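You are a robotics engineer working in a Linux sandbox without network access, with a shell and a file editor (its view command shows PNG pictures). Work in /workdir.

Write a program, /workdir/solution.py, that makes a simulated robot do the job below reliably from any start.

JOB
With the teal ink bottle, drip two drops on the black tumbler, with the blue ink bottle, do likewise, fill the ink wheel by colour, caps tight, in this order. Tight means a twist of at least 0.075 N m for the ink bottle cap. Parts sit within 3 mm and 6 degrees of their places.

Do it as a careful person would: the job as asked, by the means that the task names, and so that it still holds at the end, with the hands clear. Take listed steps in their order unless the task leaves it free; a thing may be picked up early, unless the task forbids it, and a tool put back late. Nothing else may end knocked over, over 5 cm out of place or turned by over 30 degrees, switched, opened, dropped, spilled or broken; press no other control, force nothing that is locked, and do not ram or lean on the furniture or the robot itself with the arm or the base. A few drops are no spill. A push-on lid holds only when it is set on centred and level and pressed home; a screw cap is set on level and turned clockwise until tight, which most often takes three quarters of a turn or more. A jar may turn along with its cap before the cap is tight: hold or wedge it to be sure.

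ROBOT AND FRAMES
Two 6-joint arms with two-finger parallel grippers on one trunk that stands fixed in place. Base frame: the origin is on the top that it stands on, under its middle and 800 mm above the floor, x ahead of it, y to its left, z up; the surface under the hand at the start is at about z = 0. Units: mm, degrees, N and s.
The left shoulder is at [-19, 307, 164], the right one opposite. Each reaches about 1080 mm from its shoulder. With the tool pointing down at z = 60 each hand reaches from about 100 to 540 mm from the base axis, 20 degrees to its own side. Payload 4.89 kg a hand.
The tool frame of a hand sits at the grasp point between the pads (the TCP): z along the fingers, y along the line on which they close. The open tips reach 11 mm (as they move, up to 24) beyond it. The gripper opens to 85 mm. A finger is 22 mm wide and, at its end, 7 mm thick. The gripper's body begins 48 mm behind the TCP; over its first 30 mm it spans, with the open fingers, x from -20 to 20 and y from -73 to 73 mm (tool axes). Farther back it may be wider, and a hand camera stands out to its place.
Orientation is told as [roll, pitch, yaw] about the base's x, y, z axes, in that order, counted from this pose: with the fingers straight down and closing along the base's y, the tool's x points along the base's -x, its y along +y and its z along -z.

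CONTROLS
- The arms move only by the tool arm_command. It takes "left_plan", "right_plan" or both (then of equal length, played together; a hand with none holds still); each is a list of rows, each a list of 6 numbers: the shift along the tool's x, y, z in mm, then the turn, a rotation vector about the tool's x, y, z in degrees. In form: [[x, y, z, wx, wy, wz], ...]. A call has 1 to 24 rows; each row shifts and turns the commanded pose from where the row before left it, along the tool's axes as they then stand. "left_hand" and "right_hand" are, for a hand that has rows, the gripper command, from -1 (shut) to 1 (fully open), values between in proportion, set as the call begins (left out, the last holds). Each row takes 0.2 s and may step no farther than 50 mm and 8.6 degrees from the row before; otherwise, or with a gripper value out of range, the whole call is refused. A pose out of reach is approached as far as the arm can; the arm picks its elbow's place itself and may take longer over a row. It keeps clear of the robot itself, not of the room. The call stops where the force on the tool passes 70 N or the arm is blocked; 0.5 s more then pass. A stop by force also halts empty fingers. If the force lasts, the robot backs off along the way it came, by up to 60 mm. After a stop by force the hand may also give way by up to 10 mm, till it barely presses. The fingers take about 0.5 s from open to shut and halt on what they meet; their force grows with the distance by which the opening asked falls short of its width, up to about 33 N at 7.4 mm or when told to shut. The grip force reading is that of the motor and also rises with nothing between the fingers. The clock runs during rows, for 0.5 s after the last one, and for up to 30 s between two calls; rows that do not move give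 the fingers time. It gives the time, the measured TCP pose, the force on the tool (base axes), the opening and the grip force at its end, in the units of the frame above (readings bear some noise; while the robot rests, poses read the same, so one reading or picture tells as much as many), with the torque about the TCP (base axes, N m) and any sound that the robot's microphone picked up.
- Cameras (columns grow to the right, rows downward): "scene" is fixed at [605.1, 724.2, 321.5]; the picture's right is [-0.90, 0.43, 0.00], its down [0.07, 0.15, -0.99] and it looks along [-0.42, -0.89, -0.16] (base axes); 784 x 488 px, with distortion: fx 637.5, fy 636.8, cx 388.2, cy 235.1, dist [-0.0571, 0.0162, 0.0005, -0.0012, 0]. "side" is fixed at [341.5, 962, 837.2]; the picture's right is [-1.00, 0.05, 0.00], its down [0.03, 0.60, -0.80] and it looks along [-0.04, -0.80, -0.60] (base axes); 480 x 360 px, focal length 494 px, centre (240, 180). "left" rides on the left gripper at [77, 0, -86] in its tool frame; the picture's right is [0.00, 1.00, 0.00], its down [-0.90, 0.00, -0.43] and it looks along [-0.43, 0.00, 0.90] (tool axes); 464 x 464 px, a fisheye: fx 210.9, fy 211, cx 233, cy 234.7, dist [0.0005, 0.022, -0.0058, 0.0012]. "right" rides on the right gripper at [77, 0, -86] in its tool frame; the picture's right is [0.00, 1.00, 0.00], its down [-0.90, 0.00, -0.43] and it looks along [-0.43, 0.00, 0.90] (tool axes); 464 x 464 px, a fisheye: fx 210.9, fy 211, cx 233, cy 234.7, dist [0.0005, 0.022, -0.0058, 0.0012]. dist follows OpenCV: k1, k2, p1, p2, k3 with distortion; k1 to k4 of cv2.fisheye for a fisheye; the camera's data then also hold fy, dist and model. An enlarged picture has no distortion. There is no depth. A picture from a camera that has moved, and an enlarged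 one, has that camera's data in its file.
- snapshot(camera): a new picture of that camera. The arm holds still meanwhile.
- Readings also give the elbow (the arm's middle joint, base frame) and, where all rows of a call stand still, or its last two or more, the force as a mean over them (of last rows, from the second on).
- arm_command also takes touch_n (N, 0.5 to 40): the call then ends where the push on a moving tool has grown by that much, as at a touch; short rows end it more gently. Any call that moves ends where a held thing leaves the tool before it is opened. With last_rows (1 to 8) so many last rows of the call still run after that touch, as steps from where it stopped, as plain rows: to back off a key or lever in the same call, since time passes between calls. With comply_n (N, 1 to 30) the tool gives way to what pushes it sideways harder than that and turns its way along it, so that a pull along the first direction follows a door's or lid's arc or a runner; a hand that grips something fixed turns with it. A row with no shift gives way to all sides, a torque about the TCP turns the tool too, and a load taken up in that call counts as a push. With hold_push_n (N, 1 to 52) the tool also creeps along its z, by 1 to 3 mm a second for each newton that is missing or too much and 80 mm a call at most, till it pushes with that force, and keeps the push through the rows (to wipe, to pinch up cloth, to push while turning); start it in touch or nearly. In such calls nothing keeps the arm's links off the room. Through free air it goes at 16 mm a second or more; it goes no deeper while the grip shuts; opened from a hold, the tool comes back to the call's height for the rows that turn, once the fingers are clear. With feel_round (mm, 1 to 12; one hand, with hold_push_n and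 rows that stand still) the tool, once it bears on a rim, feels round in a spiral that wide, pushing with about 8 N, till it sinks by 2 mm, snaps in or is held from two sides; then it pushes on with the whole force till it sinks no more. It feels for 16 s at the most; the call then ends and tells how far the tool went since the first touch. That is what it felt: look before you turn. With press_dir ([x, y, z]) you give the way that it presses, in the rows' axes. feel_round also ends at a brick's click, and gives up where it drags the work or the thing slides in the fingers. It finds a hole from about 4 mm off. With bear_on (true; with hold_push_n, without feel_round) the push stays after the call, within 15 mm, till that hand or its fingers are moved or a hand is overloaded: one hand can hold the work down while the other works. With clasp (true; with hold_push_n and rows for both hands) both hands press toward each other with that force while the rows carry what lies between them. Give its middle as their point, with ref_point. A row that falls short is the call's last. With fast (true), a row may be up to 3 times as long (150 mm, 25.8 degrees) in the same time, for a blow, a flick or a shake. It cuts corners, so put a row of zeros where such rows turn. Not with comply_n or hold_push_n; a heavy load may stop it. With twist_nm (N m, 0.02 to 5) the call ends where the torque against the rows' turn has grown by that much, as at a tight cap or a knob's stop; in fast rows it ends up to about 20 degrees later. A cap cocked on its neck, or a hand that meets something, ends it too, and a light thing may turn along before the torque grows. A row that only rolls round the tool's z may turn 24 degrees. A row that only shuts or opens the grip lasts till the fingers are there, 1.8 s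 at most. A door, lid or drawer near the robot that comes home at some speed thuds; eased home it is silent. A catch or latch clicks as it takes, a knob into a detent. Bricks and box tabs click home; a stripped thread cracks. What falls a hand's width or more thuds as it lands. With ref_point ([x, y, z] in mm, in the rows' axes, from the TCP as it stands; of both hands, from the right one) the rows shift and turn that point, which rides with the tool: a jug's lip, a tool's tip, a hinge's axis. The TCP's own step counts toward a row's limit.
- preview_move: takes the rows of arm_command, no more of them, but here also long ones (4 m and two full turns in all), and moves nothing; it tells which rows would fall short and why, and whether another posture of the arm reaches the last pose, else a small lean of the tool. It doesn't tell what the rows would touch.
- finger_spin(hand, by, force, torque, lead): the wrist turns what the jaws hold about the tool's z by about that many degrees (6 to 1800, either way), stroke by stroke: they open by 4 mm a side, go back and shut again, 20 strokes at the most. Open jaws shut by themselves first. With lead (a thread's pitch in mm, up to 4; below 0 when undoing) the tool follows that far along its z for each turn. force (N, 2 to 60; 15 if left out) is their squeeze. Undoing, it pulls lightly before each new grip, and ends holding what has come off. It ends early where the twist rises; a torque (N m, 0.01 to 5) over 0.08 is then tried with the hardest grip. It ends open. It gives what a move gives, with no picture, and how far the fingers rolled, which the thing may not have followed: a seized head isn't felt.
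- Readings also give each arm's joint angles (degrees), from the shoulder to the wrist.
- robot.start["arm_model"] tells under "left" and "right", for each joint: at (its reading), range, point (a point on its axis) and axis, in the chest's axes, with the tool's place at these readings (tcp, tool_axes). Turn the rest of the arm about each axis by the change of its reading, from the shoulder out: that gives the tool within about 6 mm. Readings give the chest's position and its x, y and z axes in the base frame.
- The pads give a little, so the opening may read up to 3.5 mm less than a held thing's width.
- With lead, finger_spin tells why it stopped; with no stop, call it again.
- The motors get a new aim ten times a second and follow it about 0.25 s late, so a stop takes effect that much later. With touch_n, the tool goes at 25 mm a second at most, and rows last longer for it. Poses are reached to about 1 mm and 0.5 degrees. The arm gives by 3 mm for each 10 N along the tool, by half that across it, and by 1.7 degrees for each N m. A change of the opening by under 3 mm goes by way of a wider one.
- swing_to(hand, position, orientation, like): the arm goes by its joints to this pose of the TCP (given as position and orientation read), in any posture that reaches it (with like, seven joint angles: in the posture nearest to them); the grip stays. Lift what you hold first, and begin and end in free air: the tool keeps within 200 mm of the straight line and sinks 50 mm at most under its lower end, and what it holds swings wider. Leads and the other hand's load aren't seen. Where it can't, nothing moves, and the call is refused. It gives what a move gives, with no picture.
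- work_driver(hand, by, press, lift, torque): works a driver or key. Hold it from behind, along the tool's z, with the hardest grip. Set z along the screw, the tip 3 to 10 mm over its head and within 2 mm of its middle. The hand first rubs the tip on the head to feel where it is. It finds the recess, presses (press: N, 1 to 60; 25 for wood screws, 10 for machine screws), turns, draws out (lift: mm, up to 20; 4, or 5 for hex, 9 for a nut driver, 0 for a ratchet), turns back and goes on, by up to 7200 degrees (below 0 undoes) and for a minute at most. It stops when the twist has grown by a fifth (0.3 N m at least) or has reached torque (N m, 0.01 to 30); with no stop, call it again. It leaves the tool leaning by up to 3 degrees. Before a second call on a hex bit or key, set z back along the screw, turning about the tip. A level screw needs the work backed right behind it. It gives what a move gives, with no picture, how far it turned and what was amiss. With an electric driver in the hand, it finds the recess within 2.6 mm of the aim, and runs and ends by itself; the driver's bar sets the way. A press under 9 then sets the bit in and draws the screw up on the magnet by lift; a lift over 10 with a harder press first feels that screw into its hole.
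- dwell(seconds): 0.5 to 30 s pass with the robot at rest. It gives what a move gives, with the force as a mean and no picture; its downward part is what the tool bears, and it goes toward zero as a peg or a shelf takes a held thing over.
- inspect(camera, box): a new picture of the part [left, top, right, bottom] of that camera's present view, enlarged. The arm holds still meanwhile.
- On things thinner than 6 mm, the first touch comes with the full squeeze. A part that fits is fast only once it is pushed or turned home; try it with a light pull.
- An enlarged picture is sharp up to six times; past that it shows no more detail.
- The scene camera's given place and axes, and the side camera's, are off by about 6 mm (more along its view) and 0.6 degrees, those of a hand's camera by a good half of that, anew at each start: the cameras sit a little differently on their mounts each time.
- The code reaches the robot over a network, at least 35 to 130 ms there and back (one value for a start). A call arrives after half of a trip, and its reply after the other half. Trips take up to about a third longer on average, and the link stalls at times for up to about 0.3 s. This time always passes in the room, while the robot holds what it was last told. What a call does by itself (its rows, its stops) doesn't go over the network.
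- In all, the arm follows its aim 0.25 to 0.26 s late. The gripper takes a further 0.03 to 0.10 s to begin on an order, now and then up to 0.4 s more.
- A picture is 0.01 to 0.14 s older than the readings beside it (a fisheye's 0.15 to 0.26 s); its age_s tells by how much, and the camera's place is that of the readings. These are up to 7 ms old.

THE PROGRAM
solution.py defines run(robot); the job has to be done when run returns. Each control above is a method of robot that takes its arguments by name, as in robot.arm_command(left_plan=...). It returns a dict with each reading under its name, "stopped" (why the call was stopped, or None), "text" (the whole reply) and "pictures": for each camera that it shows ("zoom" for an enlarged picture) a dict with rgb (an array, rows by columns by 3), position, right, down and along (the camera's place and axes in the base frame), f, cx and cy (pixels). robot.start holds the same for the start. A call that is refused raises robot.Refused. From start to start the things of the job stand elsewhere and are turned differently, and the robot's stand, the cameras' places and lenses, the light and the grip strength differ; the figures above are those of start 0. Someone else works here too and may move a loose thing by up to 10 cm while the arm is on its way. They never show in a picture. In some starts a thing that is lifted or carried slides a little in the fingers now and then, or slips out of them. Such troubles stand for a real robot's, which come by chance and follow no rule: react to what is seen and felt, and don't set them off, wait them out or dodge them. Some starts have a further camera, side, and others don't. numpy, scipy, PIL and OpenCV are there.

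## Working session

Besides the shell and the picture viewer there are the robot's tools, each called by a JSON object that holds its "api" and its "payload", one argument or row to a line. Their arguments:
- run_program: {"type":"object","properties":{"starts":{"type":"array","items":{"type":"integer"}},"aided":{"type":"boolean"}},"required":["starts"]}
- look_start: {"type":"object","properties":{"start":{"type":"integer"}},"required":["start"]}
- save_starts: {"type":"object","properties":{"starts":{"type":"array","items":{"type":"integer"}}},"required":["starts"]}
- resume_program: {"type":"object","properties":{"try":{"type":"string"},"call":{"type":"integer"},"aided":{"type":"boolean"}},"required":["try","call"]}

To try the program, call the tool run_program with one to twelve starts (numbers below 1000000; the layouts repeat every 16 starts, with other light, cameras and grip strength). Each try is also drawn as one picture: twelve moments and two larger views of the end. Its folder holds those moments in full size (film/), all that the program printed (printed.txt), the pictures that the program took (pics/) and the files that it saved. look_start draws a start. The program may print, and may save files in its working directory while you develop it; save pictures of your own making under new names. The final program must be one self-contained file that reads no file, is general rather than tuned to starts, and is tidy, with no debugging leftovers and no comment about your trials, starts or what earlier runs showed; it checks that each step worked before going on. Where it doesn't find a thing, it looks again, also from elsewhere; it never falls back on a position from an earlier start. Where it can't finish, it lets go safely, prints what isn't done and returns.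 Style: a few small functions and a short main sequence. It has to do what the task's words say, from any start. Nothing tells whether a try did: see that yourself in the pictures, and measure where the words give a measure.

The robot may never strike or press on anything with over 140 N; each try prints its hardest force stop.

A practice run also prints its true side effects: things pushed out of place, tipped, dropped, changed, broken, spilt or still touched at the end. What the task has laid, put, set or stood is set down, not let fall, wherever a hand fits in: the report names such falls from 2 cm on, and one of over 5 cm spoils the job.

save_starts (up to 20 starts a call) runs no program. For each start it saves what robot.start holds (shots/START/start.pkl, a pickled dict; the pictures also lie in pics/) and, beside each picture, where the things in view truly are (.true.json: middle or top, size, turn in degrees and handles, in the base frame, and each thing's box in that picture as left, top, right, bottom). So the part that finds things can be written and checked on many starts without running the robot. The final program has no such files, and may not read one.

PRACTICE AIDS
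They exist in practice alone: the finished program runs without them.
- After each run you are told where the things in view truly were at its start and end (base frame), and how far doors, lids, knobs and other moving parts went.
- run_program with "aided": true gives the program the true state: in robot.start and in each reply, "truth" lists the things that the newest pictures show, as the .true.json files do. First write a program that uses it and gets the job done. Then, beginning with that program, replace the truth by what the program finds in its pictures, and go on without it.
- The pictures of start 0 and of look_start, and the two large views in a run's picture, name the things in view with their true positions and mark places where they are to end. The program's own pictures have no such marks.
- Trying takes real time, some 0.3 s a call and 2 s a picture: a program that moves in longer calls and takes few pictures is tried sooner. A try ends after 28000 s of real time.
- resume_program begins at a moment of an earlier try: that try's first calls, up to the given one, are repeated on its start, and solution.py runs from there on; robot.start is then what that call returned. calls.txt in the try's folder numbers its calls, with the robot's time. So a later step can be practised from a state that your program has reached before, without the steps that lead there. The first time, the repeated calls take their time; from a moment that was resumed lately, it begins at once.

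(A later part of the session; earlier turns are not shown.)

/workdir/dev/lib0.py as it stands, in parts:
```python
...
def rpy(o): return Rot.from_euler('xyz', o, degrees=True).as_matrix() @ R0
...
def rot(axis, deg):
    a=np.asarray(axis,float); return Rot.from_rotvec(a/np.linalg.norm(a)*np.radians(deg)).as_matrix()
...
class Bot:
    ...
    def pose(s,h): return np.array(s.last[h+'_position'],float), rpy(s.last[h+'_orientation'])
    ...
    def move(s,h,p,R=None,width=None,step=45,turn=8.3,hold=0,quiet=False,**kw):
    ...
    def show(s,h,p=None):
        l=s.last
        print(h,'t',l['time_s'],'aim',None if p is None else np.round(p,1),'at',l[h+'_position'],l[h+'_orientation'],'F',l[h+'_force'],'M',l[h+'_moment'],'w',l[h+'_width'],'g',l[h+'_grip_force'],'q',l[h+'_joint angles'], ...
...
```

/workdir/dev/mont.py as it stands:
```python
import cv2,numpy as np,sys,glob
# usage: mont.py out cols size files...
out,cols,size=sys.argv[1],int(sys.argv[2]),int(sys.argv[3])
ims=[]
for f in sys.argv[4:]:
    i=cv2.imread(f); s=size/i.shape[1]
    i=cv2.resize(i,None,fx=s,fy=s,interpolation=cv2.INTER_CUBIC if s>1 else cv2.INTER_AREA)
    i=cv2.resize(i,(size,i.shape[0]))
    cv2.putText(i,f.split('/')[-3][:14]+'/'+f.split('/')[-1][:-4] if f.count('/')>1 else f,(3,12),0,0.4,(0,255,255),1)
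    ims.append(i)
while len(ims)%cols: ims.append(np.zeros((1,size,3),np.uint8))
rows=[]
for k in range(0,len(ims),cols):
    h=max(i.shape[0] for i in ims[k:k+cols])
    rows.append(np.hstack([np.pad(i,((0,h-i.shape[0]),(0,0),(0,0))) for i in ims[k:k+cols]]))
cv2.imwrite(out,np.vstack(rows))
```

View /workdir/view/a.png

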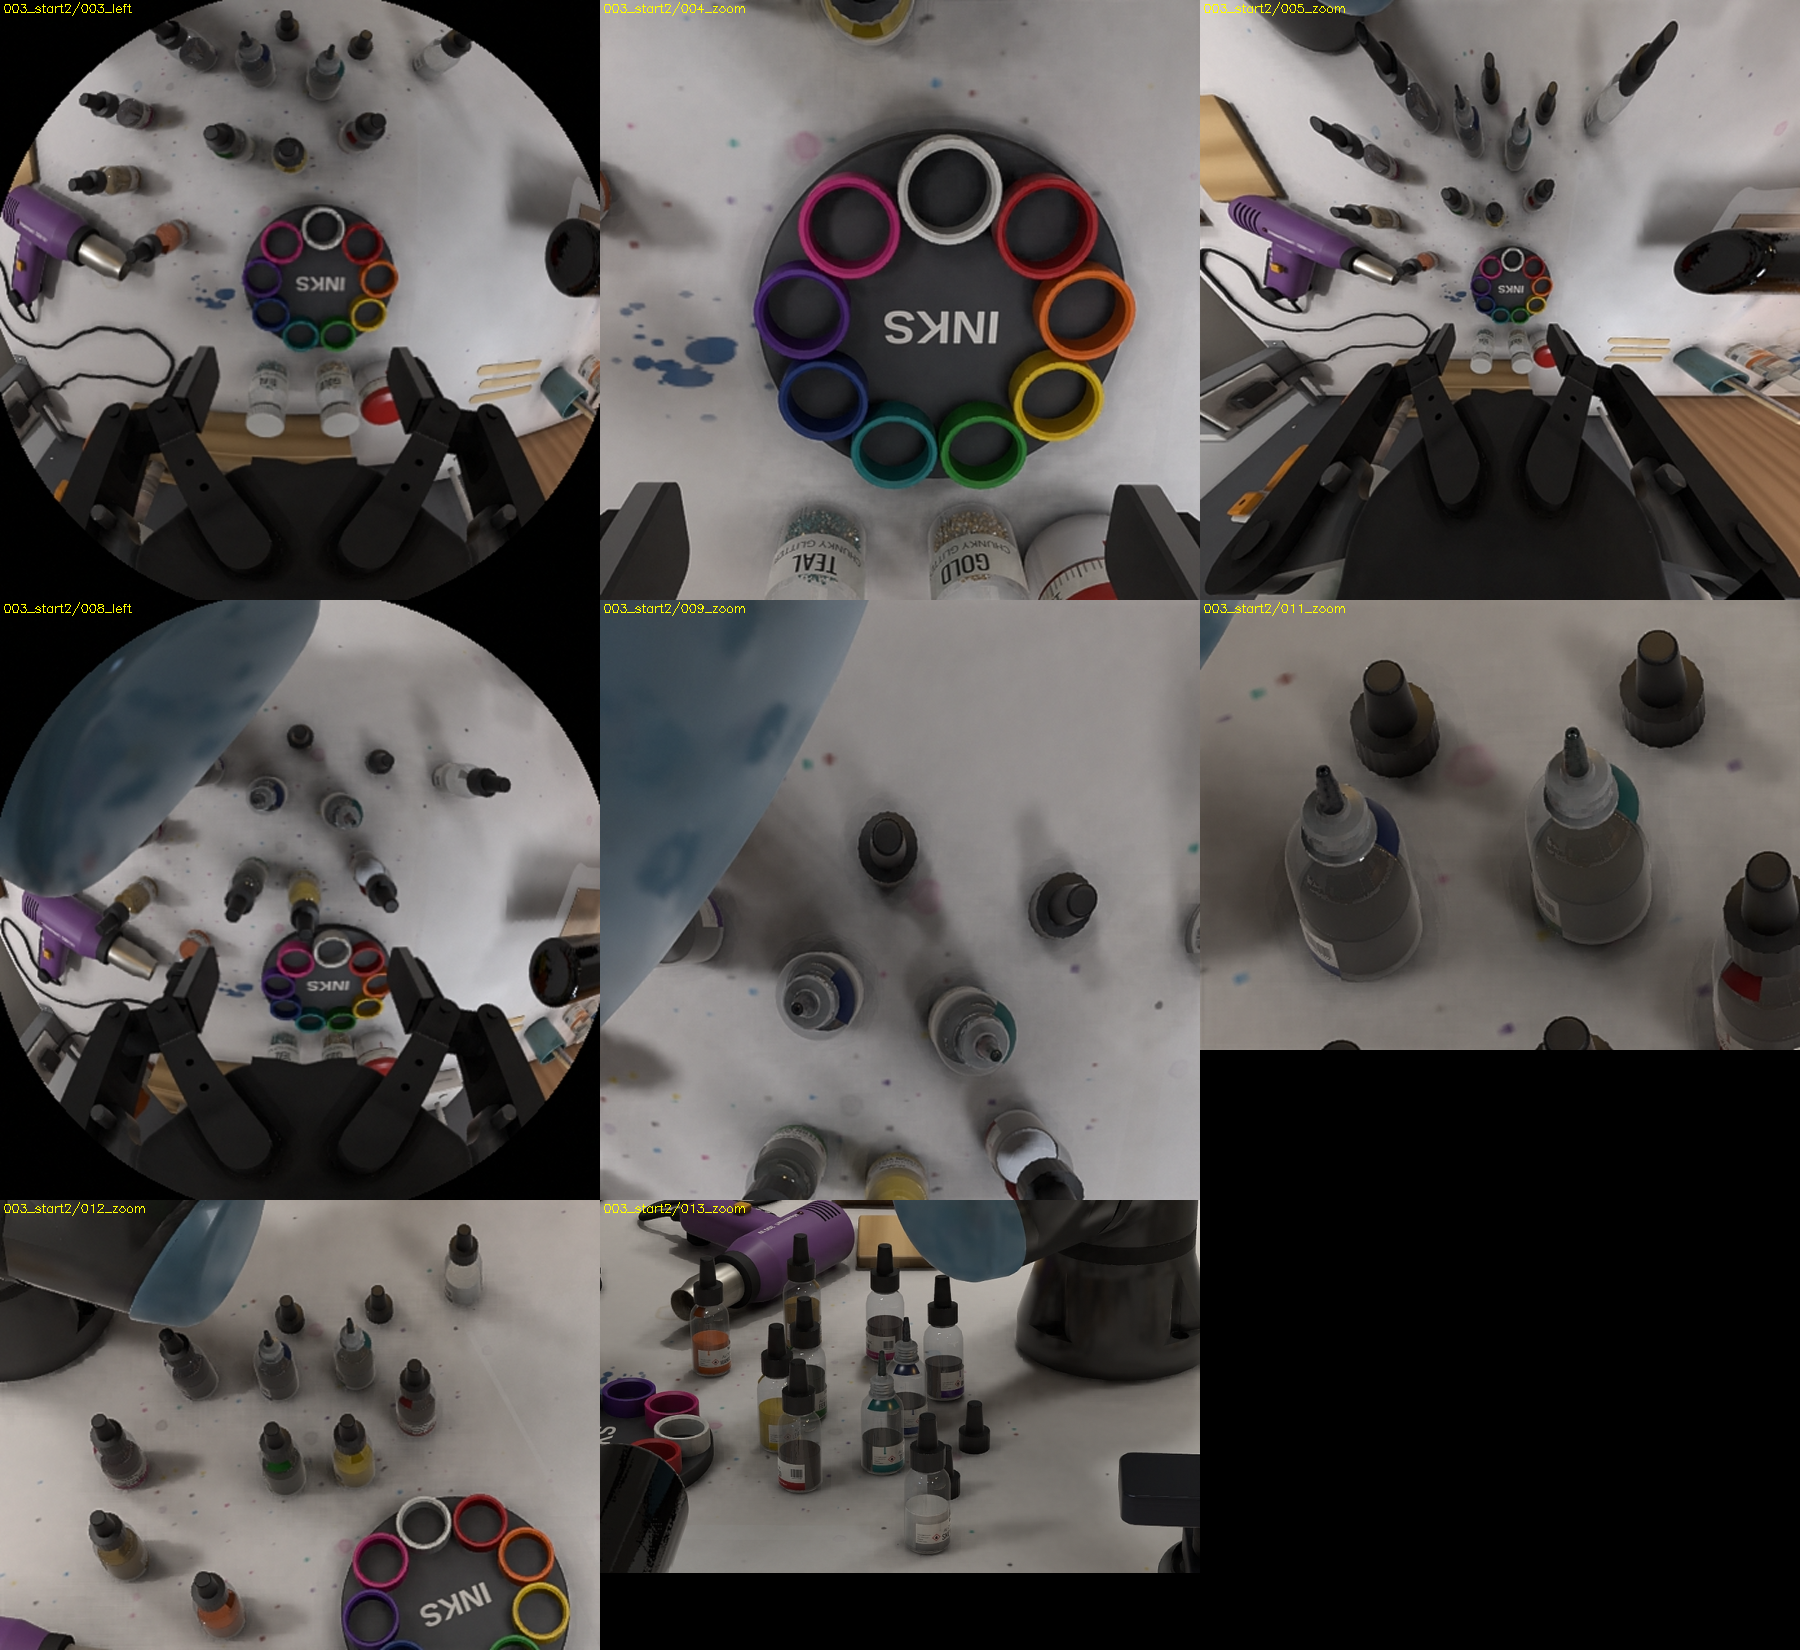

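{"api": "save_starts", "payload": {
  "starts": [16,18,28,44,60,23,39,31,1000,1001,1002,1003]
}}

```text
shots/16: start.pkl, pics/000_scene.true.json, pics/000_right.true.json, pics/000_left.true.json, pics/000_side.true.json
shots/18: start.pkl, pics/000_scene.true.json, pics/000_right.true.json, pics/000_left.true.json, pics/000_side.true.json
shots/28: start.pkl, pics/000_scene.true.json, pics/000_right.true.json, pics/000_left.true.json, pics/000_side.true.json
shots/44: start.pkl, pics/000_scene.true.json, pics/000_right.true.json, pics/000_left.true.json, pics/000_side.true.json
shots/60: start.pkl, pics/000_scene.true.json, pics/000_right.true.json, pics/000_left.true.json, pics/000_side.true.json
shots/23: start.pkl, pics/000_scene.true.json, pics/000_right.true.json, pics/000_left.true.json, pics/000_side.true.json
shots/39: start.pkl, pics/000_scene.true.json, pics/000_right.true.json, pics/000_left.true.json, pics/000_side.true.json
shots/31: start.pkl, pics/000_scene.true.json, pics/000_right.true.json, pics/000_left.true.json, pics/000_side.true.json
shots/1000: start.pkl, pics/000_scene.true.json, pics/000_right.true.json, pics/000_left.true.json, pics/000_side.true.json
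shots/1001: start.pkl, pics/000_scene.true.json, pics/000_right.true.json, pics/000_left.true.json, pics/000_side.true.json
shots/1002: start.pkl, pics/000_scene.true.json, pics/000_right.true.json, pics/000_left.true.json, pics/000_side.true.json
shots/1003: start.pkl, pics/000_scene.true.json, pics/000_right.true.json, pics/000_left.true.json, pics/000_side.true.json
```

```bash
cd /workdir; cat > dev/summ2.py <<'E'
import json,glob,pickle,sys,os
import numpy as np
for s in sorted(map(int,os.listdir('shots')),key=lambda s:(s%16,s)):
    d=pickle.load(open(f'shots/{s}/start.pkl','rb'))
    th={}
    for f in glob.glob(f'shots/{s}/pics/*.true.json'):
        for t in json.load(open(f))['things']:
            th[t['name']]=t
    print(s,s%16,d['left_position'],d['right_position'],d['right_joint angles'],len(d['pictures']),d['pictures']['scene']['position'],d['pictures']['left']['f'],th['pink ink bottle']['centre'],th['pink ink bottle']['tilt'],th['black tumbler']['centre'])
E
python3 dev/summ2.py
```

```text
0 0 [553.9, -88.6, 290.2] [435.7, -483.9, 346.8] [-30.3, -18.5, 0.0, 105.3, 86.8, 90.0, -30.2] 4 [605.1 724.2 321.5] 210.9 [209.0, -364.0, 43.0] 0 [350.0, 185.0, 96.0]
16 0 [474.6, -6.0, 291.0] [400.0, -557.3, 323.8] [-43.3, -20.8, 0.0, 110.2, 89.5, 90.1, -43.4] 4 [597.7 701.1 333.1] 210.9 [209.0, -364.0, 43.0] 0 [350.0, 185.0, 96.0]
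1 1 [472.6, -45.0, 294.2] [304.4, -364.3, 315.1] [-19.5, -40.2, 0.0, 120.1, 80.0, 90.0, -19.5] 4 [255.6 691.1 489.9] 210.9 [163.0, -322.0, 43.0] 0 [350.0, 135.0, 96.0]
2 2 [388.7, -0.4, 354.1] [297.1, -370.0, 367.9] [-21.8, -39.8, 0.0, 112.1, 72.3, 89.9, -21.8] 4 [131.4 983.9 626.1] 210.9 [234.0, -380.0, 43.0] 0 [350.0, 135.0, 96.0]
18 2 [386.7, -38.7, 365.7] [304.8, -363.9, 300.5] [-19.4, -40.5, 0.0, 122.4, 82.0, 90.0, -19.4] 4 [150.  674.1 440. ] 210.9 [234.0, -380.0, 43.0] 0 [350.0, 135.0, 96.0]
3 3 [384.9, -53.7, 308.7] [486.5, -549.7, 334.0] [-34.4, -9.1, 0.0, 100.2, 91.2, 90.0, -34.4] 4 [463.8 735.9 346. ] 210.9 [186.0, -387.0, 43.0] 0 [350.0, 135.0, 96.0]
4 4 [385.8, -46.9, 335.2] [327.1, -344.1, 316.0] [-13.0, -35.4, 0.0, 118.4, 83.1, 90.0, -13.0] 4 [265.3 685.5 348.2] 210.9 [213.0, -410.0, 43.0] 0 [350.0, 135.0, 96.0]
5 5 [386.6, -36.4, 332.3] [287.7, -377.8, 363.3] [-24.8, -41.7, 0.0, 113.3, 71.5, 90.0, -24.8] 4 [ 465.9 -796.8  416.7] 210.9 [205.0, -361.0, 43.0] 0 [350.0, 185.0, 96.0]
6 6 [388.4, -7.1, 354.3] [229.5, -313.7, 342.7] [-9.9, -48.5, 0.0, 117.7, 69.3, 90.0, -9.9] 4 [ 470.5 -796.   358.4] 210.9 [215.0, -377.0, 43.0] 0 [350.0, 135.0, 96.0]
7 7 [382.8, -66.6, 311.3] [221.1, -319.6, 340.2] [-12.9, -50.6, 0.0, 118.4, 67.8, 90.0, -12.9] 4 [ 253.4 -886.1  358.4] 210.9 [189.0, -410.0, 43.0] 0 [350.0, 135.0, 96.0]
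23 7 [386.5, -39.5, 330.0] [330.3, -340.9, 309.1] [-12.1, -34.8, 0.0, 119.2, 84.4, 90.0, -12.1] 4 [519.3 593.  477.7] 210.9 [189.0, -410.0, 43.0] 0 [350.0, 135.0, 96.0]
39 7 [384.6, -55.8, 359.9] [304.2, -364.5, 371.0] [-19.6, -38.3, 0.0, 111.2, 72.9, 90.0, -19.6] 4 [  304.8 -1224.6   448.4] 210.9 [189.0, -410.0, 43.0] 0 [350.0, 135.0, 96.0]
8 8 [471.3, -57.2, 274.7] [323.7, -347.5, 301.2] [-14.0, -36.4, 0.0, 120.9, 84.6, 90.0, -14.0] 4 [172.3 690.2 316.3] 210.9 [204.0, -391.0, 43.0] 0 [350.0, 135.0, 96.0]
1000 8 [560.9, -4.1, 331.0] [217.9, -321.5, 319.0] [-14.2, -52.6, 0.0, 121.9, 69.3, 90.0, -14.2] 4 [  493.8 -1144.9   532.9] 210.9 [204.0, -391.0, 43.0] 0 [350.0, 135.0, 96.0]
9 9 [466.6, -88.4, 328.1] [304.5, -364.0, 283.5] [-19.5, -40.9, 0.0, 125.0, 84.1, 90.0, -19.5] 4 [348.  690.7 395.3] 210.9 [244.0, -352.0, 43.0] 0 [350.0, 135.0, 96.0]
1001 9 [553.9, -90.0, 289.9] [382.8, -410.1, 274.7] [-22.8, -27.7, 0.0, 121.1, 93.5, 90.0, -22.8] 4 [444.3 665.  409.8] 210.9 [244.0, -352.0, 43.0] 0 [350.0, 135.0, 96.0]
10 10 [557.8, -59.9, 309.9] [253.3, -294.0, 327.8] [-2.4, -43.4, 0.0, 119.1, 75.7, 90.0, -2.4] 4 [ 180.6 -857.2  414.9] 210.9 [187.0, -413.0, 43.0] 0 [350.0, 135.0, 96.0]
1002 10 [465.4, -94.2, 337.4] [222.6, -318.3, 320.5] [-12.3, -51.3, 0.0, 121.5, 70.2, 90.0, -12.3] 4 [ 312.5 -833.1  467.5] 210.9 [187.0, -413.0, 43.0] 0 [350.0, 135.0, 96.0]
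11 11 [387.3, -28.9, 342.9] [249.7, -297.6, 289.7] [-3.5, -45.7, 0.0, 125.3, 79.7, 90.0, -3.6] 4 [ 143.4 -827.9  299.6] 210.9 [165.0, -308.0, 43.0] 0 [350.0, 135.0, 96.0]
1003 11 [560.6, -19.3, 306.3] [236.6, -308.0, 360.4] [-7.4, -45.8, 0.0, 114.6, 68.8, 90.1, -7.4] 4 [  447.1 -1132.8   405.8] 210.9 [165.0, -308.0, 43.0] 0 [350.0, 135.0, 96.0]
12 12 [470.3, -63.6, 270.9] [350.6, -437.9, 265.7] [-30.9, -33.3, 0.0, 125.0, 91.7, 90.0, -30.9] 4 [  411.8 -1230.3   391.3] 210.9 [238.0, -409.0, 13.0] 91 [350.0, 135.0, 96.0]
28 12 [385.6, -48.2, 303.7] [395.0, -498.1, 322.0] [-36.1, -24.3, 0.0, 112.4, 88.1, 90.0, -36.1] 4 [607.  627.6 401.6] 210.9 [238.0, -409.0, 13.0] 91 [350.0, 135.0, 96.0]
44 12 [383.5, -61.4, 307.6] [416.5, -520.0, 315.6] [-36.9, -20.2, 0.0, 111.0, 90.8, 90.0, -36.9] 4 [335.8 733.1 344.3] 210.9 [238.0, -409.0, 13.0] 91 [350.0, 135.0, 96.0]
60 12 [466.9, -86.6, 313.2] [267.2, -392.7, 339.3] [-32.3, -47.0, 0.0, 118.0, 71.1, 90.0, -32.4] 4 [ 375.3 -870.7  401.4] 210.9 [237.0, -409.0, 13.0] 91 [350.0, 135.0, 96.0]
13 13 [472.6, -42.9, 277.9] [401.3, -500.6, 283.5] [-35.7, -23.1, 0.0, 117.4, 94.4, 90.1, -35.7] 4 [359.7 656.2 515.2] 210.9 [176.0, -394.0, 43.0] 0 [350.0, 135.0, 96.0]
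14 14 [473.7, -30.1, 270.6] [515.5, -534.1, 273.6] [-30.6, -4.8, 0.0, 105.4, 100.6, 90.0, -30.6] 4 [375.8 687.6 539.9] 210.9 [221.0, -404.0, 43.0] 0 [350.0, 135.0, 96.0]
15 15 [384.7, -54.2, 360.9] [223.8, -317.5, 371.3] [-11.9, -48.1, 0.0, 113.2, 65.1, 90.0, -11.9] 4 [396.2 664.  363.2] 210.9 [221.0, -362.0, 43.0] 0 [350.0, 135.0, 96.0]
31 15 [467.8, -81.6, 364.5] [390.4, -403.0, 292.3] [-20.9, -26.5, 0.0, 117.9, 91.5, 90.0, -20.9] 4 [ 487.4 -794.1  497.7] 210.9 [221.0, -362.0, 43.0] 0 [350.0, 135.0, 96.0]
```

```bash
cd /workdir; python3 dev/mont.py view/a.png 2 784 shots/{12,39,5,1000}/pics/000_scene.png
```

```text
(no output)
```

View /workdir/view/a.png

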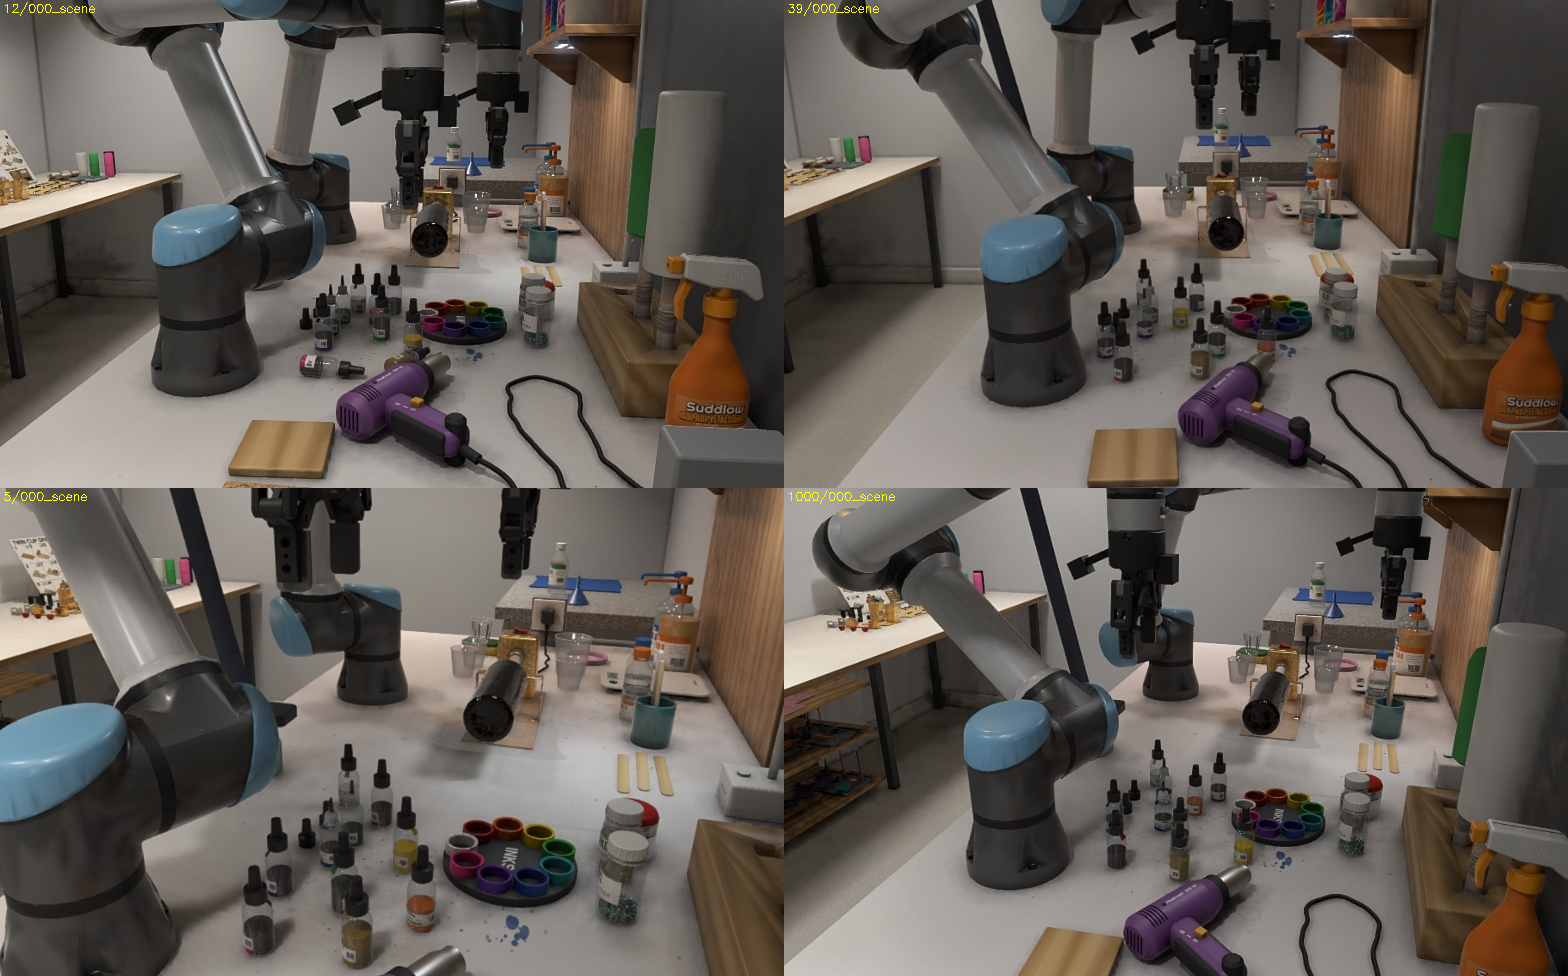

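```bash
cd /workdir; cat >> dev/lib0.py <<'E'
    def fk(s,h,q):
        m=MODEL[h]
        p=np.array(m['tcp'],float); R=np.array(m['tool_axes'],float).T
        for j in (6,5,4,3,1,0):
            T=rot(m['axis'][j],q[j]-m['at'][j]); c=np.array(m['point'][j])
            p=T@(p-c)+c; R=T@R
        return p+[0,0,164],Rot.from_matrix(R).as_matrix()
    def path(s,h,poses,width=None,step=45,turn=8.3,**kw):
        rows=[];a=s.cmd[h]
        for b in poses:
            b=(np.array(b[0],float),b[1]); rows+=s.rows(a,b,step,turn);a=b
        for i in range(0,len(rows),24):
            k={h+'_plan':rows[i:i+24]}
            if width is not None: k[h+'_hand']=float(np.clip(width/42.5-1,-1,1))
            s.last=s.r.arm_command(**k,**kw)
            if s.last['stopped']: break
        s.cmd[h]=s.pose(h) if s.last['stopped'] else a
        s.show(h,a[0])
    def joints(s,h,*qs):
        q0=np.array(s.last[h+'_joint angles']); poses=[]
        for q in qs:
            q=np.array([a if b is None else b for a,b in zip(q0,q)],float)
            n=int(np.ceil(abs(q-q0).max()/5))
            poses+=[s.fk(h,q0+(q-q0)*(i+1)/n) for i in range(n)]; q0=q
        s.path(h,poses)
    def truth(s,name,r=None):
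        return [t for t in (r or s.last)['truth'] if t['name'].startswith(name)]
    def zoom(s,cam,p,half,pic=None):
        if cam in ('left','right'):
            c,R=s.pose(cam)
            pic=dict(position=c+R@[77,0,-86],right=R@[0,1,0],down=R@[-.903,0,-.43],along=R@[-.43,0,.903],f=210.9,cx=233,cy=234.7,model='fisheye')
        else: pic=CAMS[cam]
        d=np.array(p)-pic['position']; x,y,z=d@pic['right'],d@pic['down'],d@pic['along']
        if pic.get('model')=='fisheye':
            r=np.hypot(x,y); th=np.arctan2(r,z); x,y=x/r*th,y/r*th
        else: x,y=x/z,y/z
        u,v=pic['cx']+pic['f']*x,pic['cy']+pic['f']*y; h=half/np.linalg.norm(d)*pic['f']
        return s.r.inspect(camera=cam,box=[int(u-h),int(v-h),int(u+h),int(v+h)])
CAMS={}
E
python3 - <<'E' >> dev/lib0.py
import pickle
d=pickle.load(open('/workdir/shots/0/start.pkl','rb'))
print('MODEL=',d['arm_model'])
E
cat dev/lib0.py > solution.py; cat >> solution.py <<'E'
def run(robot):
    b=Bot(robot); CAMS.update(robot.start['pictures'])
    b.move('left',[400,60,340])
    b.joints('right',[0,None,0,None,None,None,None],[0,-40,0,70,30,90,0])
    robot.snapshot(camera='right')
    b.move('left',[400,0,340],rpy([0,60,0]))
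    robot.snapshot(camera='left')
    robot.snapshot(camera='scene')
    b.move('left',[400,0,340],rpy([0,0,0]))
    t=b.truth('teal')[0]['centre']
    b.zoom('scene',t,50)
E
```

```text
(no output)
```

{"api": "run_program", "payload": {
  "starts": [2],
  "aided": true
}}

```text
start 2: the program ran to its end; ended at 9 s after 8 calls; force stops 0; side effects: none; picture: runs/005_start2/film.png
truly, at the start (base frame, mm): teal ink bottle middle [223.0, -201.0, 43.0], turned -82.0 degrees; black tumbler middle [350.0, 135.0, 96.0], turned 0.0 degrees; blue ink bottle middle [211.0, -258.0, 43.0], turned -70.0 degrees; red ink bottle middle [275.0, -173.0, 43.0], turned 78.0 degrees; orange ink bottle middle [363.0, -347.0, 43.0], turned -89.0 degrees; yellow ink bottle middle [297.0, -229.0, 43.0], turned -81.0 degrees; green ink bottle middle [283.0, -277.0, 43.0], turned -88.0 degrees; purple ink bottle middle [184.0, -313.0, 43.0], turned -62.0 degrees; pink ink bottle middle [234.0, -380.0, 43.0], turned 95.0 degrees; white ink bottle middle [187.0, -99.0, 43.0], turned -85.0 degrees; ink bottle cap middle [180.0, -166.0, 17.0], turned -101.0 degrees; ink bottle cap middle [162.0, -233.0, 17.0], turned -90.0 degrees; ink bottle cap middle [299.0, -397.0, 73.0], turned -106.0 degrees; ink bottle cap middle [234.0, -380.0, 73.0], turned 95.0 degrees; ink bottle cap middle [363.0, -347.0, 73.0], turned -89.0 degrees; turner arm middle [350.0, 245.0, 96.0], turned 0.0 degrees
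truly, at the end (base frame, mm): teal ink bottle middle [223.0, -201.0, 43.0], turned -82.0 degrees; black tumbler middle [350.0, 135.0, 96.0], turned 180.0 degrees; blue ink bottle middle [211.0, -258.0, 43.0], turned -70.0 degrees; red ink bottle middle [275.0, -173.0, 43.0], turned 78.0 degrees; orange ink bottle middle [363.0, -347.0, 43.0], turned -89.0 degrees; yellow ink bottle middle [297.0, -229.0, 43.0], turned -81.0 degrees; green ink bottle middle [283.0, -277.0, 43.0], turned -88.0 degrees; purple ink bottle middle [184.0, -313.0, 43.0], turned -62.0 degrees; pink ink bottle middle [234.0, -380.0, 43.0], turned 95.0 degrees; white ink bottle middle [187.0, -99.0, 43.0], turned -85.0 degrees; ink bottle cap middle [180.0, -166.0, 17.0], turned -101.0 degrees; ink bottle cap middle [162.0, -233.0, 17.0], turned -90.0 degrees; turner arm middle [350.0, 245.0, 96.0], turned 180.0 degrees; lid middle [535.0, -180.0, 83.0], turned -65.0 degrees; ink bottle cap middle [275.0, -173.0, 73.0], turned 78.0 degrees; dial middle [550.0, -120.0, 48.0], turned to 0.0 degrees (shut 0.0, open 355.0)
truly, parts that move: dial turns from 0 (shut) to 355 (open) degrees: 0 at the start, 0 to 0 on the way, 0 at the end
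left t 1.0 aim [400.  60. 340.] at [399.5, 60.4, 339.6] [-0.2, 0.0, 0.0] F [0.5, 0.6, 0.4] M [0.0, 0.04, -0.02] w 85.5 g 0.1 q [30.8, -2.2, 0.0, 93.3, 91.2, 89.8, 30.8]  {"left joints allow a turn about the tool's z of": [200.0, -140.0]}
right t 4.3 aim [  82.8 -286.   587.1] at [82.1, -285.8, 586.7] [0.1, -0.5, 0.1] F [-0.7, 0.1, 0.0] M [0.02, -0.02, -0.02] w 85.3 g 0.0 q [-1.0, -40.5, 0.0, 70.1, 30.1, 89.9, -1.1]  {"right joints allow a turn about the tool's z of": [190.0, -170.0]}
left t 6.6 aim [400.   0. 340.] at [399.2, -0.3, 340.3] [0.1, 59.7, -0.1] F [-0.3, 0.6, 0.0] M [0.01, 0.04, -0.01] w 85.5 g 0.0 q [26.3, 33.2, 0.0, 52.9, 29.2, 67.7, 14.0]  {"left joints allow a turn about the tool's z of": [180.0, -160.0]}
left t 9.0 aim [400.   0. 340.] at [399.6, -0.5, 340.3] [-0.1, 0.2, 0.1] F [-0.2, -0.1, 0.4] M [0.01, 0.04, 0.01] w 85.5 g 0.2 q [36.6, 4.3, 0.0, 86.5, 90.7, 89.8, 36.7]  {"left joints allow a turn about the tool's z of": [210.0, -130.0]}
```

```bash
cd /workdir; python3 dev/mont.py view/a.png 2 784 $(ls runs/005_start2/pics/*.png | grep -v 000_)
```

```text
(no output)
```

View /workdir/view/a.png

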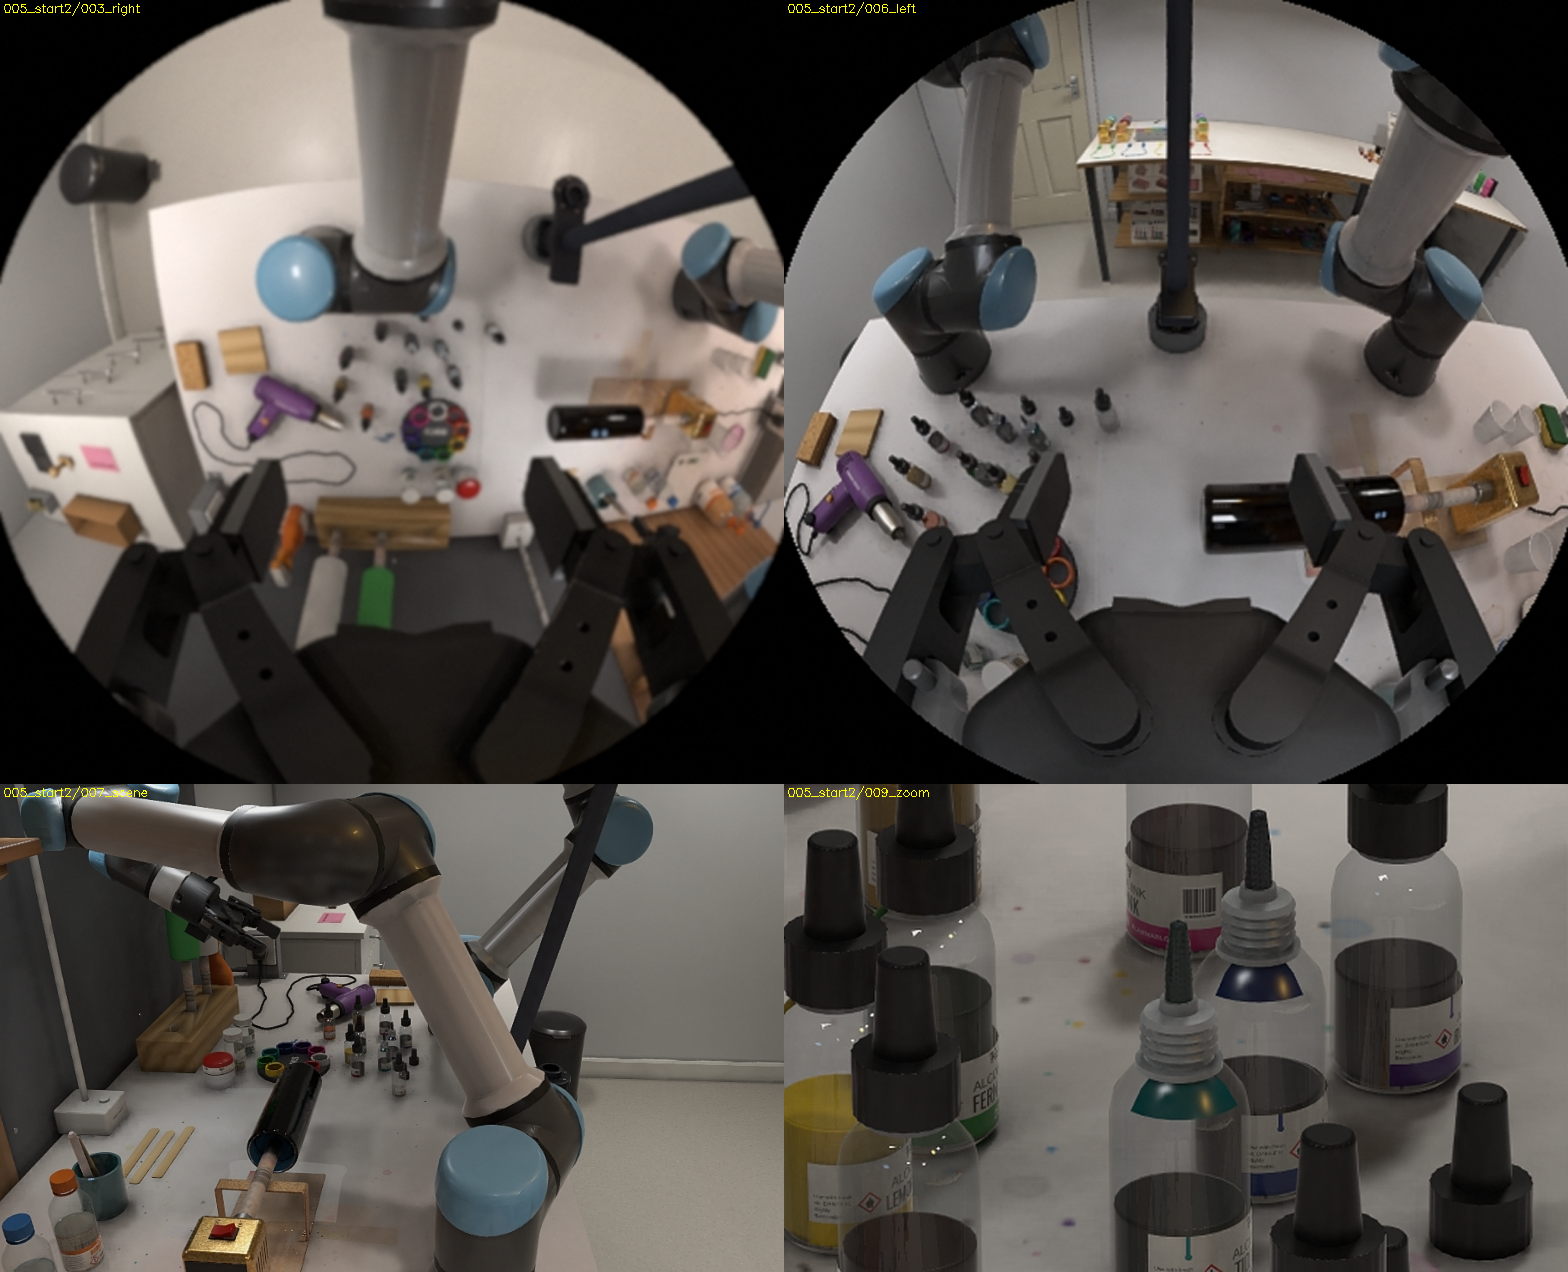

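```bash
cd /workdir; cat > dev/kin.py <<'E'
import numpy as np
from scipy.spatial.transform import Rotation as Rot
from lib0 import MODEL, rpy, rot, to_rpy, Z
J=(0,1,3,4,5,6)
def fk_all(h,q):
    m=MODEL[h]
    P=np.array(m['point']+[m['tcp']],float); A=np.array(m['axis'],float); R=np.array(m['tool_axes'],float).T
    for j in J[::-1]:
        T=rot(m['axis'][j],q[j]-m['at'][j]); c=np.array(m['point'][j])
        P[j+1:]=(P[j+1:]-c)@T.T+c; A[j+1:]=A[j+1:]@T.T; R=T@R
    return P+[0,0,164],A,R
def ik(h,q,p,R):
    q=np.array(q,float)
    for it in range(50):
        P,A,Rc=fk_all(h,q)
        e=np.r_[(p-P[7])/200,Rot.from_matrix(R@Rc.T).as_rotvec()]
        if np.linalg.norm(e)<1e-4: break
        Jm=np.array([np.r_[np.cross(A[j],P[7]-P[j])/200,A[j]] for j in J]).T
        d=np.linalg.solve(Jm.T@Jm+1e-4*np.eye(6),Jm.T@e)
        d*=min(1,0.2/abs(d).max())
        q[list(J)]+=np.degrees(d)
    return q,np.linalg.norm(e)*200
def track(h,q,poses,verbose=True):
    P,A,R=fk_all(h,q); a=(P[7],R)
    for p,R1 in poses:
        p=np.array(p,float)
        w=Rot.from_matrix(a[1].T@R1).as_rotvec(); lo=np.full(7,1e9);hi=-lo; zmin=1e9;emax=0
        for t in np.linspace(0,1,21)[1:]:
            q,e=ik(h,q,a[0]+(p-a[0])*t,a[1]@Rot.from_rotvec(w*t).as_matrix())
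            lo=np.minimum(lo,q);hi=np.maximum(hi,q);P,A,_=fk_all(h,q);zmin=min(zmin,P[4,2],P[5,2]);emax=max(e,emax)
        a=(p,R1); rg=np.array(MODEL[h]['range'])
        bad=[j for j in J if lo[j]<rg[j,0] or hi[j]>rg[j,1]]
        if verbose: print(p.round(),'q',q.round(),'elbow',P[3].round(),'w1',P[4].round(),'w2',P[5].round(),'w3',(P[7]-242*R1[:,2]).round(),'zmin %.0f err %.1f'%(zmin,emax),'BAD' if bad else '',bad or '')
    return q
def aim(az,tilt,roll=0):
    "tool z leaning by tilt toward azimuth az, camera on the upper side for roll 0"
    return rot(Z,az)@rot([0,1,0],-tilt)@rpy([0,0,180])@rot(Z,roll)
E
cat >> dev/lib0.py <<'E'
def aim(az,tilt,roll=0):
    return rot(Z,az)@rot([0,1,0],-tilt)@rpy([0,0,180])@rot(Z,roll)
E
cd dev; python3 -c "
from kin import *
np.set_printoptions(suppress=True,linewidth=200)
q0=[37.5,3.3,0,85.6,88.9,90,37.4]
for az in [-150,-120,-90,-60,-30,0]:
  print(az)
  q=track('left',q0,[([230,0,200],rpy([0,0,90])),([230,0,200],aim(az,0)),([230,0,30],aim(az,55)),([280,50,230],aim(az,90)),([280,50,230],aim(az,90,90)),([350,100,230],aim(az,90,179))])
"
```

```text
-150
[230.   0. 200.] q [ 51.  -4.   0. 116. 112.  90. 141.] elbow [ 35. 440. 588.] w1 [265. 158. 442.] w2 [167.  77. 442.] w3 [230.   0. 442.] zmin 442 err 0.0  
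[230.   0. 200.] q [ 51.  -4.   0. 116. 112.  90.  81.] elbow [ 35. 440. 588.] w1 [265. 158. 442.] w2 [167.  77. 442.] w3 [230.  -0. 442.] zmin 442 err 0.0  
[230.   0.  30.] q [ 27.  22.   0. 125. 109.  47.  41.] elbow [197. 344. 559.] w1 [388. 248. 231.] w2 [331. 134. 231.] w3 [402.  99. 169.] zmin 231 err 0.0  
[280.  50. 230.] q [ 14.  22.   0. 104.  36.  46.   0.] elbow [213. 374. 558.] w1 [521. 294. 330.] w2 [490. 171. 330.] w3 [490. 171. 230.] zmin 238 err 0.0  
[280.  50. 230.] q [ 14.  22.   0. 104.  36.  46. -90.] elbow [213. 374. 558.] w1 [521. 294. 330.] w2 [490. 171. 330.] w3 [490. 171. 230.] zmin 330 err 0.0  
[350. 100. 230.] q [   7.   27.    0.   96.   33.   53. -179.] elbow [249. 389. 543.] w1 [576. 347. 330.] w2 [560. 221. 330.] w3 [560. 221. 230.] zmin 330 err 0.0 BAD [6]
-120
[230.   0. 200.] q [ 51.  -4.   0. 116. 112.  90. 141.] elbow [ 35. 440. 588.] w1 [265. 158. 442.] w2 [167.  77. 442.] w3 [230.   0. 442.] zmin 442 err 0.0  
[230.   0. 200.] q [ 51.  -4.   0. 116. 112.  90. 111.] elbow [ 35. 440. 588.] w1 [265. 158. 442.] w2 [167.  77. 442.] w3 [230.  -0. 442.] zmin 442 err 0.0  
[230.   0.  30.] q [ 21.  19.   0. 145. 152.  36.  75.] elbow [183. 365. 567.] w1 [284. 325. 190.] w2 [238. 207. 190.] w3 [329. 172. 169.] zmin 190 err 0.0  
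[280.  50. 230.] q [  4.   7.   0. 123.  41.  26.  -0.] elbow [114. 409. 585.] w1 [411. 386. 330.] w2 [401. 260. 330.] w3 [401. 260. 230.] zmin 198 err 0.0  
[280.  50. 230.] q [  4.   7.   0. 123.  41.  26. -90.] elbow [114. 409. 585.] w1 [411. 386. 330.] w2 [401. 260. 330.] w3 [401. 260. 230.] zmin 330 err 0.0  
[350. 100. 230.] q [  -3.   14.    0.  116.   39.   33. -179.] elbow [160. 419. 577.] w1 [464. 436. 330.] w2 [471. 310. 330.] w3 [471. 310. 230.] zmin 330 err 0.0 BAD [6]
-90
[230.   0. 200.] q [ 51.  -4.   0. 116. 112.  90. 141.] elbow [ 35. 440. 588.] w1 [265. 158. 442.] w2 [167.  77. 442.] w3 [230.   0. 442.] zmin 442 err 0.0  
[230.   0. 200.] q [ 51.  -4.   0. 116. 112.  90. 141.] elbow [ 35. 440. 588.] w1 [265. 158. 442.] w2 [167.  77. 442.] w3 [230.   0. 442.] zmin 442 err 0.0  
[230.   0.  30.] q [ 24.  39.   0. 157. 226.  41. 128.] elbow [300. 306. 496.] w1 [202. 349. 119.] w2 [151. 233. 119.] w3 [230. 198. 169.] zmin 119 err 0.0  
[280.  50. 230.] q [ -2. -12.   0. 141.  40.   2.   0.] elbow [-25. 411. 580.] w1 [276. 419. 330.] w2 [280. 292. 330.] w3 [280. 292. 230.] zmin 123 err 0.0  
[280.  50. 230.] q [ -2. -12.   0. 141.  40.   2. -90.] elbow [-25. 411. 580.] w1 [276. 419. 330.] w2 [280. 292. 330.] w3 [280. 292. 230.] zmin 330 err 0.0  
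[350. 100. 230.] q [ -11.   -4.    0.  135.   41.   11. -179.] elbow [ 36. 408. 588.] w1 [325. 467. 330.] w2 [350. 342. 330.] w3 [350. 342. 230.] zmin 330 err 0.0 BAD [6]
-60
[230.   0. 200.] q [ 51.  -4.   0. 116. 112.  90. 141.] elbow [ 35. 440. 588.] w1 [265. 158. 442.] w2 [167.  77. 442.] w3 [230.   0. 442.] zmin 442 err 0.0  
[230.   0. 200.] q [ 51.  -4.   0. 116. 112.  90. 171.] elbow [ 35. 440. 588.] w1 [265. 158. 442.] w2 [167.  77. 442.] w3 [230.   0. 442.] zmin 442 err 0.0  
[230.   0.  30.] q [ 43.  48.   0. 155. 257.  76. 170.] elbow [287. 200. 449.] w1 [174. 305.  88.] w2 [ 87. 212.  88.] w3 [131. 172. 169.] zmin 88 err 0.0  
[280.  50. 230.] q [ 13.  38.   0. 161. 289.  43. 180.] elbow [311. 355. 501.] w1 [187. 383. 130.] w2 [159. 260. 130.] w3 [159. 260. 230.] zmin 90 err 0.0 BAD [4, 6]
[280.  50. 230.] q [ 13.  38.   0. 161. 289.  43.  90.] elbow [311. 355. 501.] w1 [187. 383. 130.] w2 [159. 260. 130.] w3 [159. 260. 230.] zmin 130 err 0.0 BAD [4, 6]
[350. 100. 230.] q [ -8.  35.   0. 159. 284.  22.   1.] elbow [305. 449. 510.] w1 [210. 435. 130.] w2 [229. 310. 130.] w3 [229. 310. 230.] zmin 130 err 0.0 BAD [4]
-30
[230.   0. 200.] q [ 51.  -4.   0. 116. 112.  90. 141.] elbow [ 35. 440. 588.] w1 [265. 158. 442.] w2 [167.  77. 442.] w3 [230.   0. 442.] zmin 442 err 0.0  
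[230.   0. 200.] q [ 51.  -4.   0. 116. 112.  90. 201.] elbow [ 35. 440. 588.] w1 [265. 158. 442.] w2 [167.  78. 442.] w3 [230.   0. 442.] zmin 442 err 0.0 BAD [6]
[230.   0.  30.] q [ 66.  42.   0. 147. 238. 118. 202.] elbow [171. 159. 481.] w1 [147. 211.  93.] w2 [ 31. 159.  93.] w3 [ 58.  99. 169.] zmin 93 err 0.0 BAD [6]
[280.  50. 230.] q [ 55.  33.   0. 150. 273. 115. 180.] elbow [186. 228. 522.] w1 [174. 244. 130.] w2 [ 70. 171. 130.] w3 [ 70. 171. 230.] zmin 95 err 0.0 BAD [6]
[280.  50. 230.] q [ 55.  33.   0. 150. 273. 115.  90.] elbow [186. 228. 522.] w1 [174. 244. 130.] w2 [ 70. 171. 130.] w3 [ 70. 171. 230.] zmin 130 err 0.0 BAD [6]
[350. 100. 230.] q [ 29.  34.   0. 156. 281.  89.   1.] elbow [265. 297. 515.] w1 [203. 332. 130.] w2 [140. 221. 130.] w3 [140. 221. 230.] zmin 130 err 0.0 BAD [4]
0
[230.   0. 200.] q [ 51.  -4.   0. 116. 112.  90. 141.] elbow [ 35. 440. 588.] w1 [265. 158. 442.] w2 [167.  77. 442.] w3 [230.   0. 442.] zmin 442 err 0.0  
[230.   0. 200.] q [ 51.  -4.   0. 116. 112.  90. 231.] elbow [ 35. 440. 588.] w1 [265. 158. 442.] w2 [167.  78. 442.] w3 [230.   0. 442.] zmin 442 err 0.0 BAD [6]
[230.   0.  30.] q [ 75.  33.   0. 136. 189. 142. 245.] elbow [112. 194. 520.] w1 [131. 123. 135.] w2 [  8.  91. 135.] w3 [ 32.   0. 169.] zmin 135 err 0.0 BAD [6]
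[280.  50. 230.] q [ 72.  36.   0. 130. 256. 162. 180.] elbow [129. 182. 510.] w1 [159.  89. 130.] w2 [ 38.  50. 130.] w3 [ 38.  50. 230.] zmin 127 err 0.0 BAD [6]
[280.  50. 230.] q [ 72.  36.   0. 130. 256. 162.  90.] elbow [129. 182. 510.] w1 [159.  89. 130.] w2 [ 38.  50. 130.] w3 [ 38.  50. 230.] zmin 130 err 0.0 BAD [6]
[350. 100. 230.] q [ 57.  34.   0. 138. 261. 147.   1.] elbow [183. 218. 518.] w1 [214. 169. 130.] w2 [108. 100. 130.] w3 [108. 100. 230.] zmin 130 err 0.0  
```

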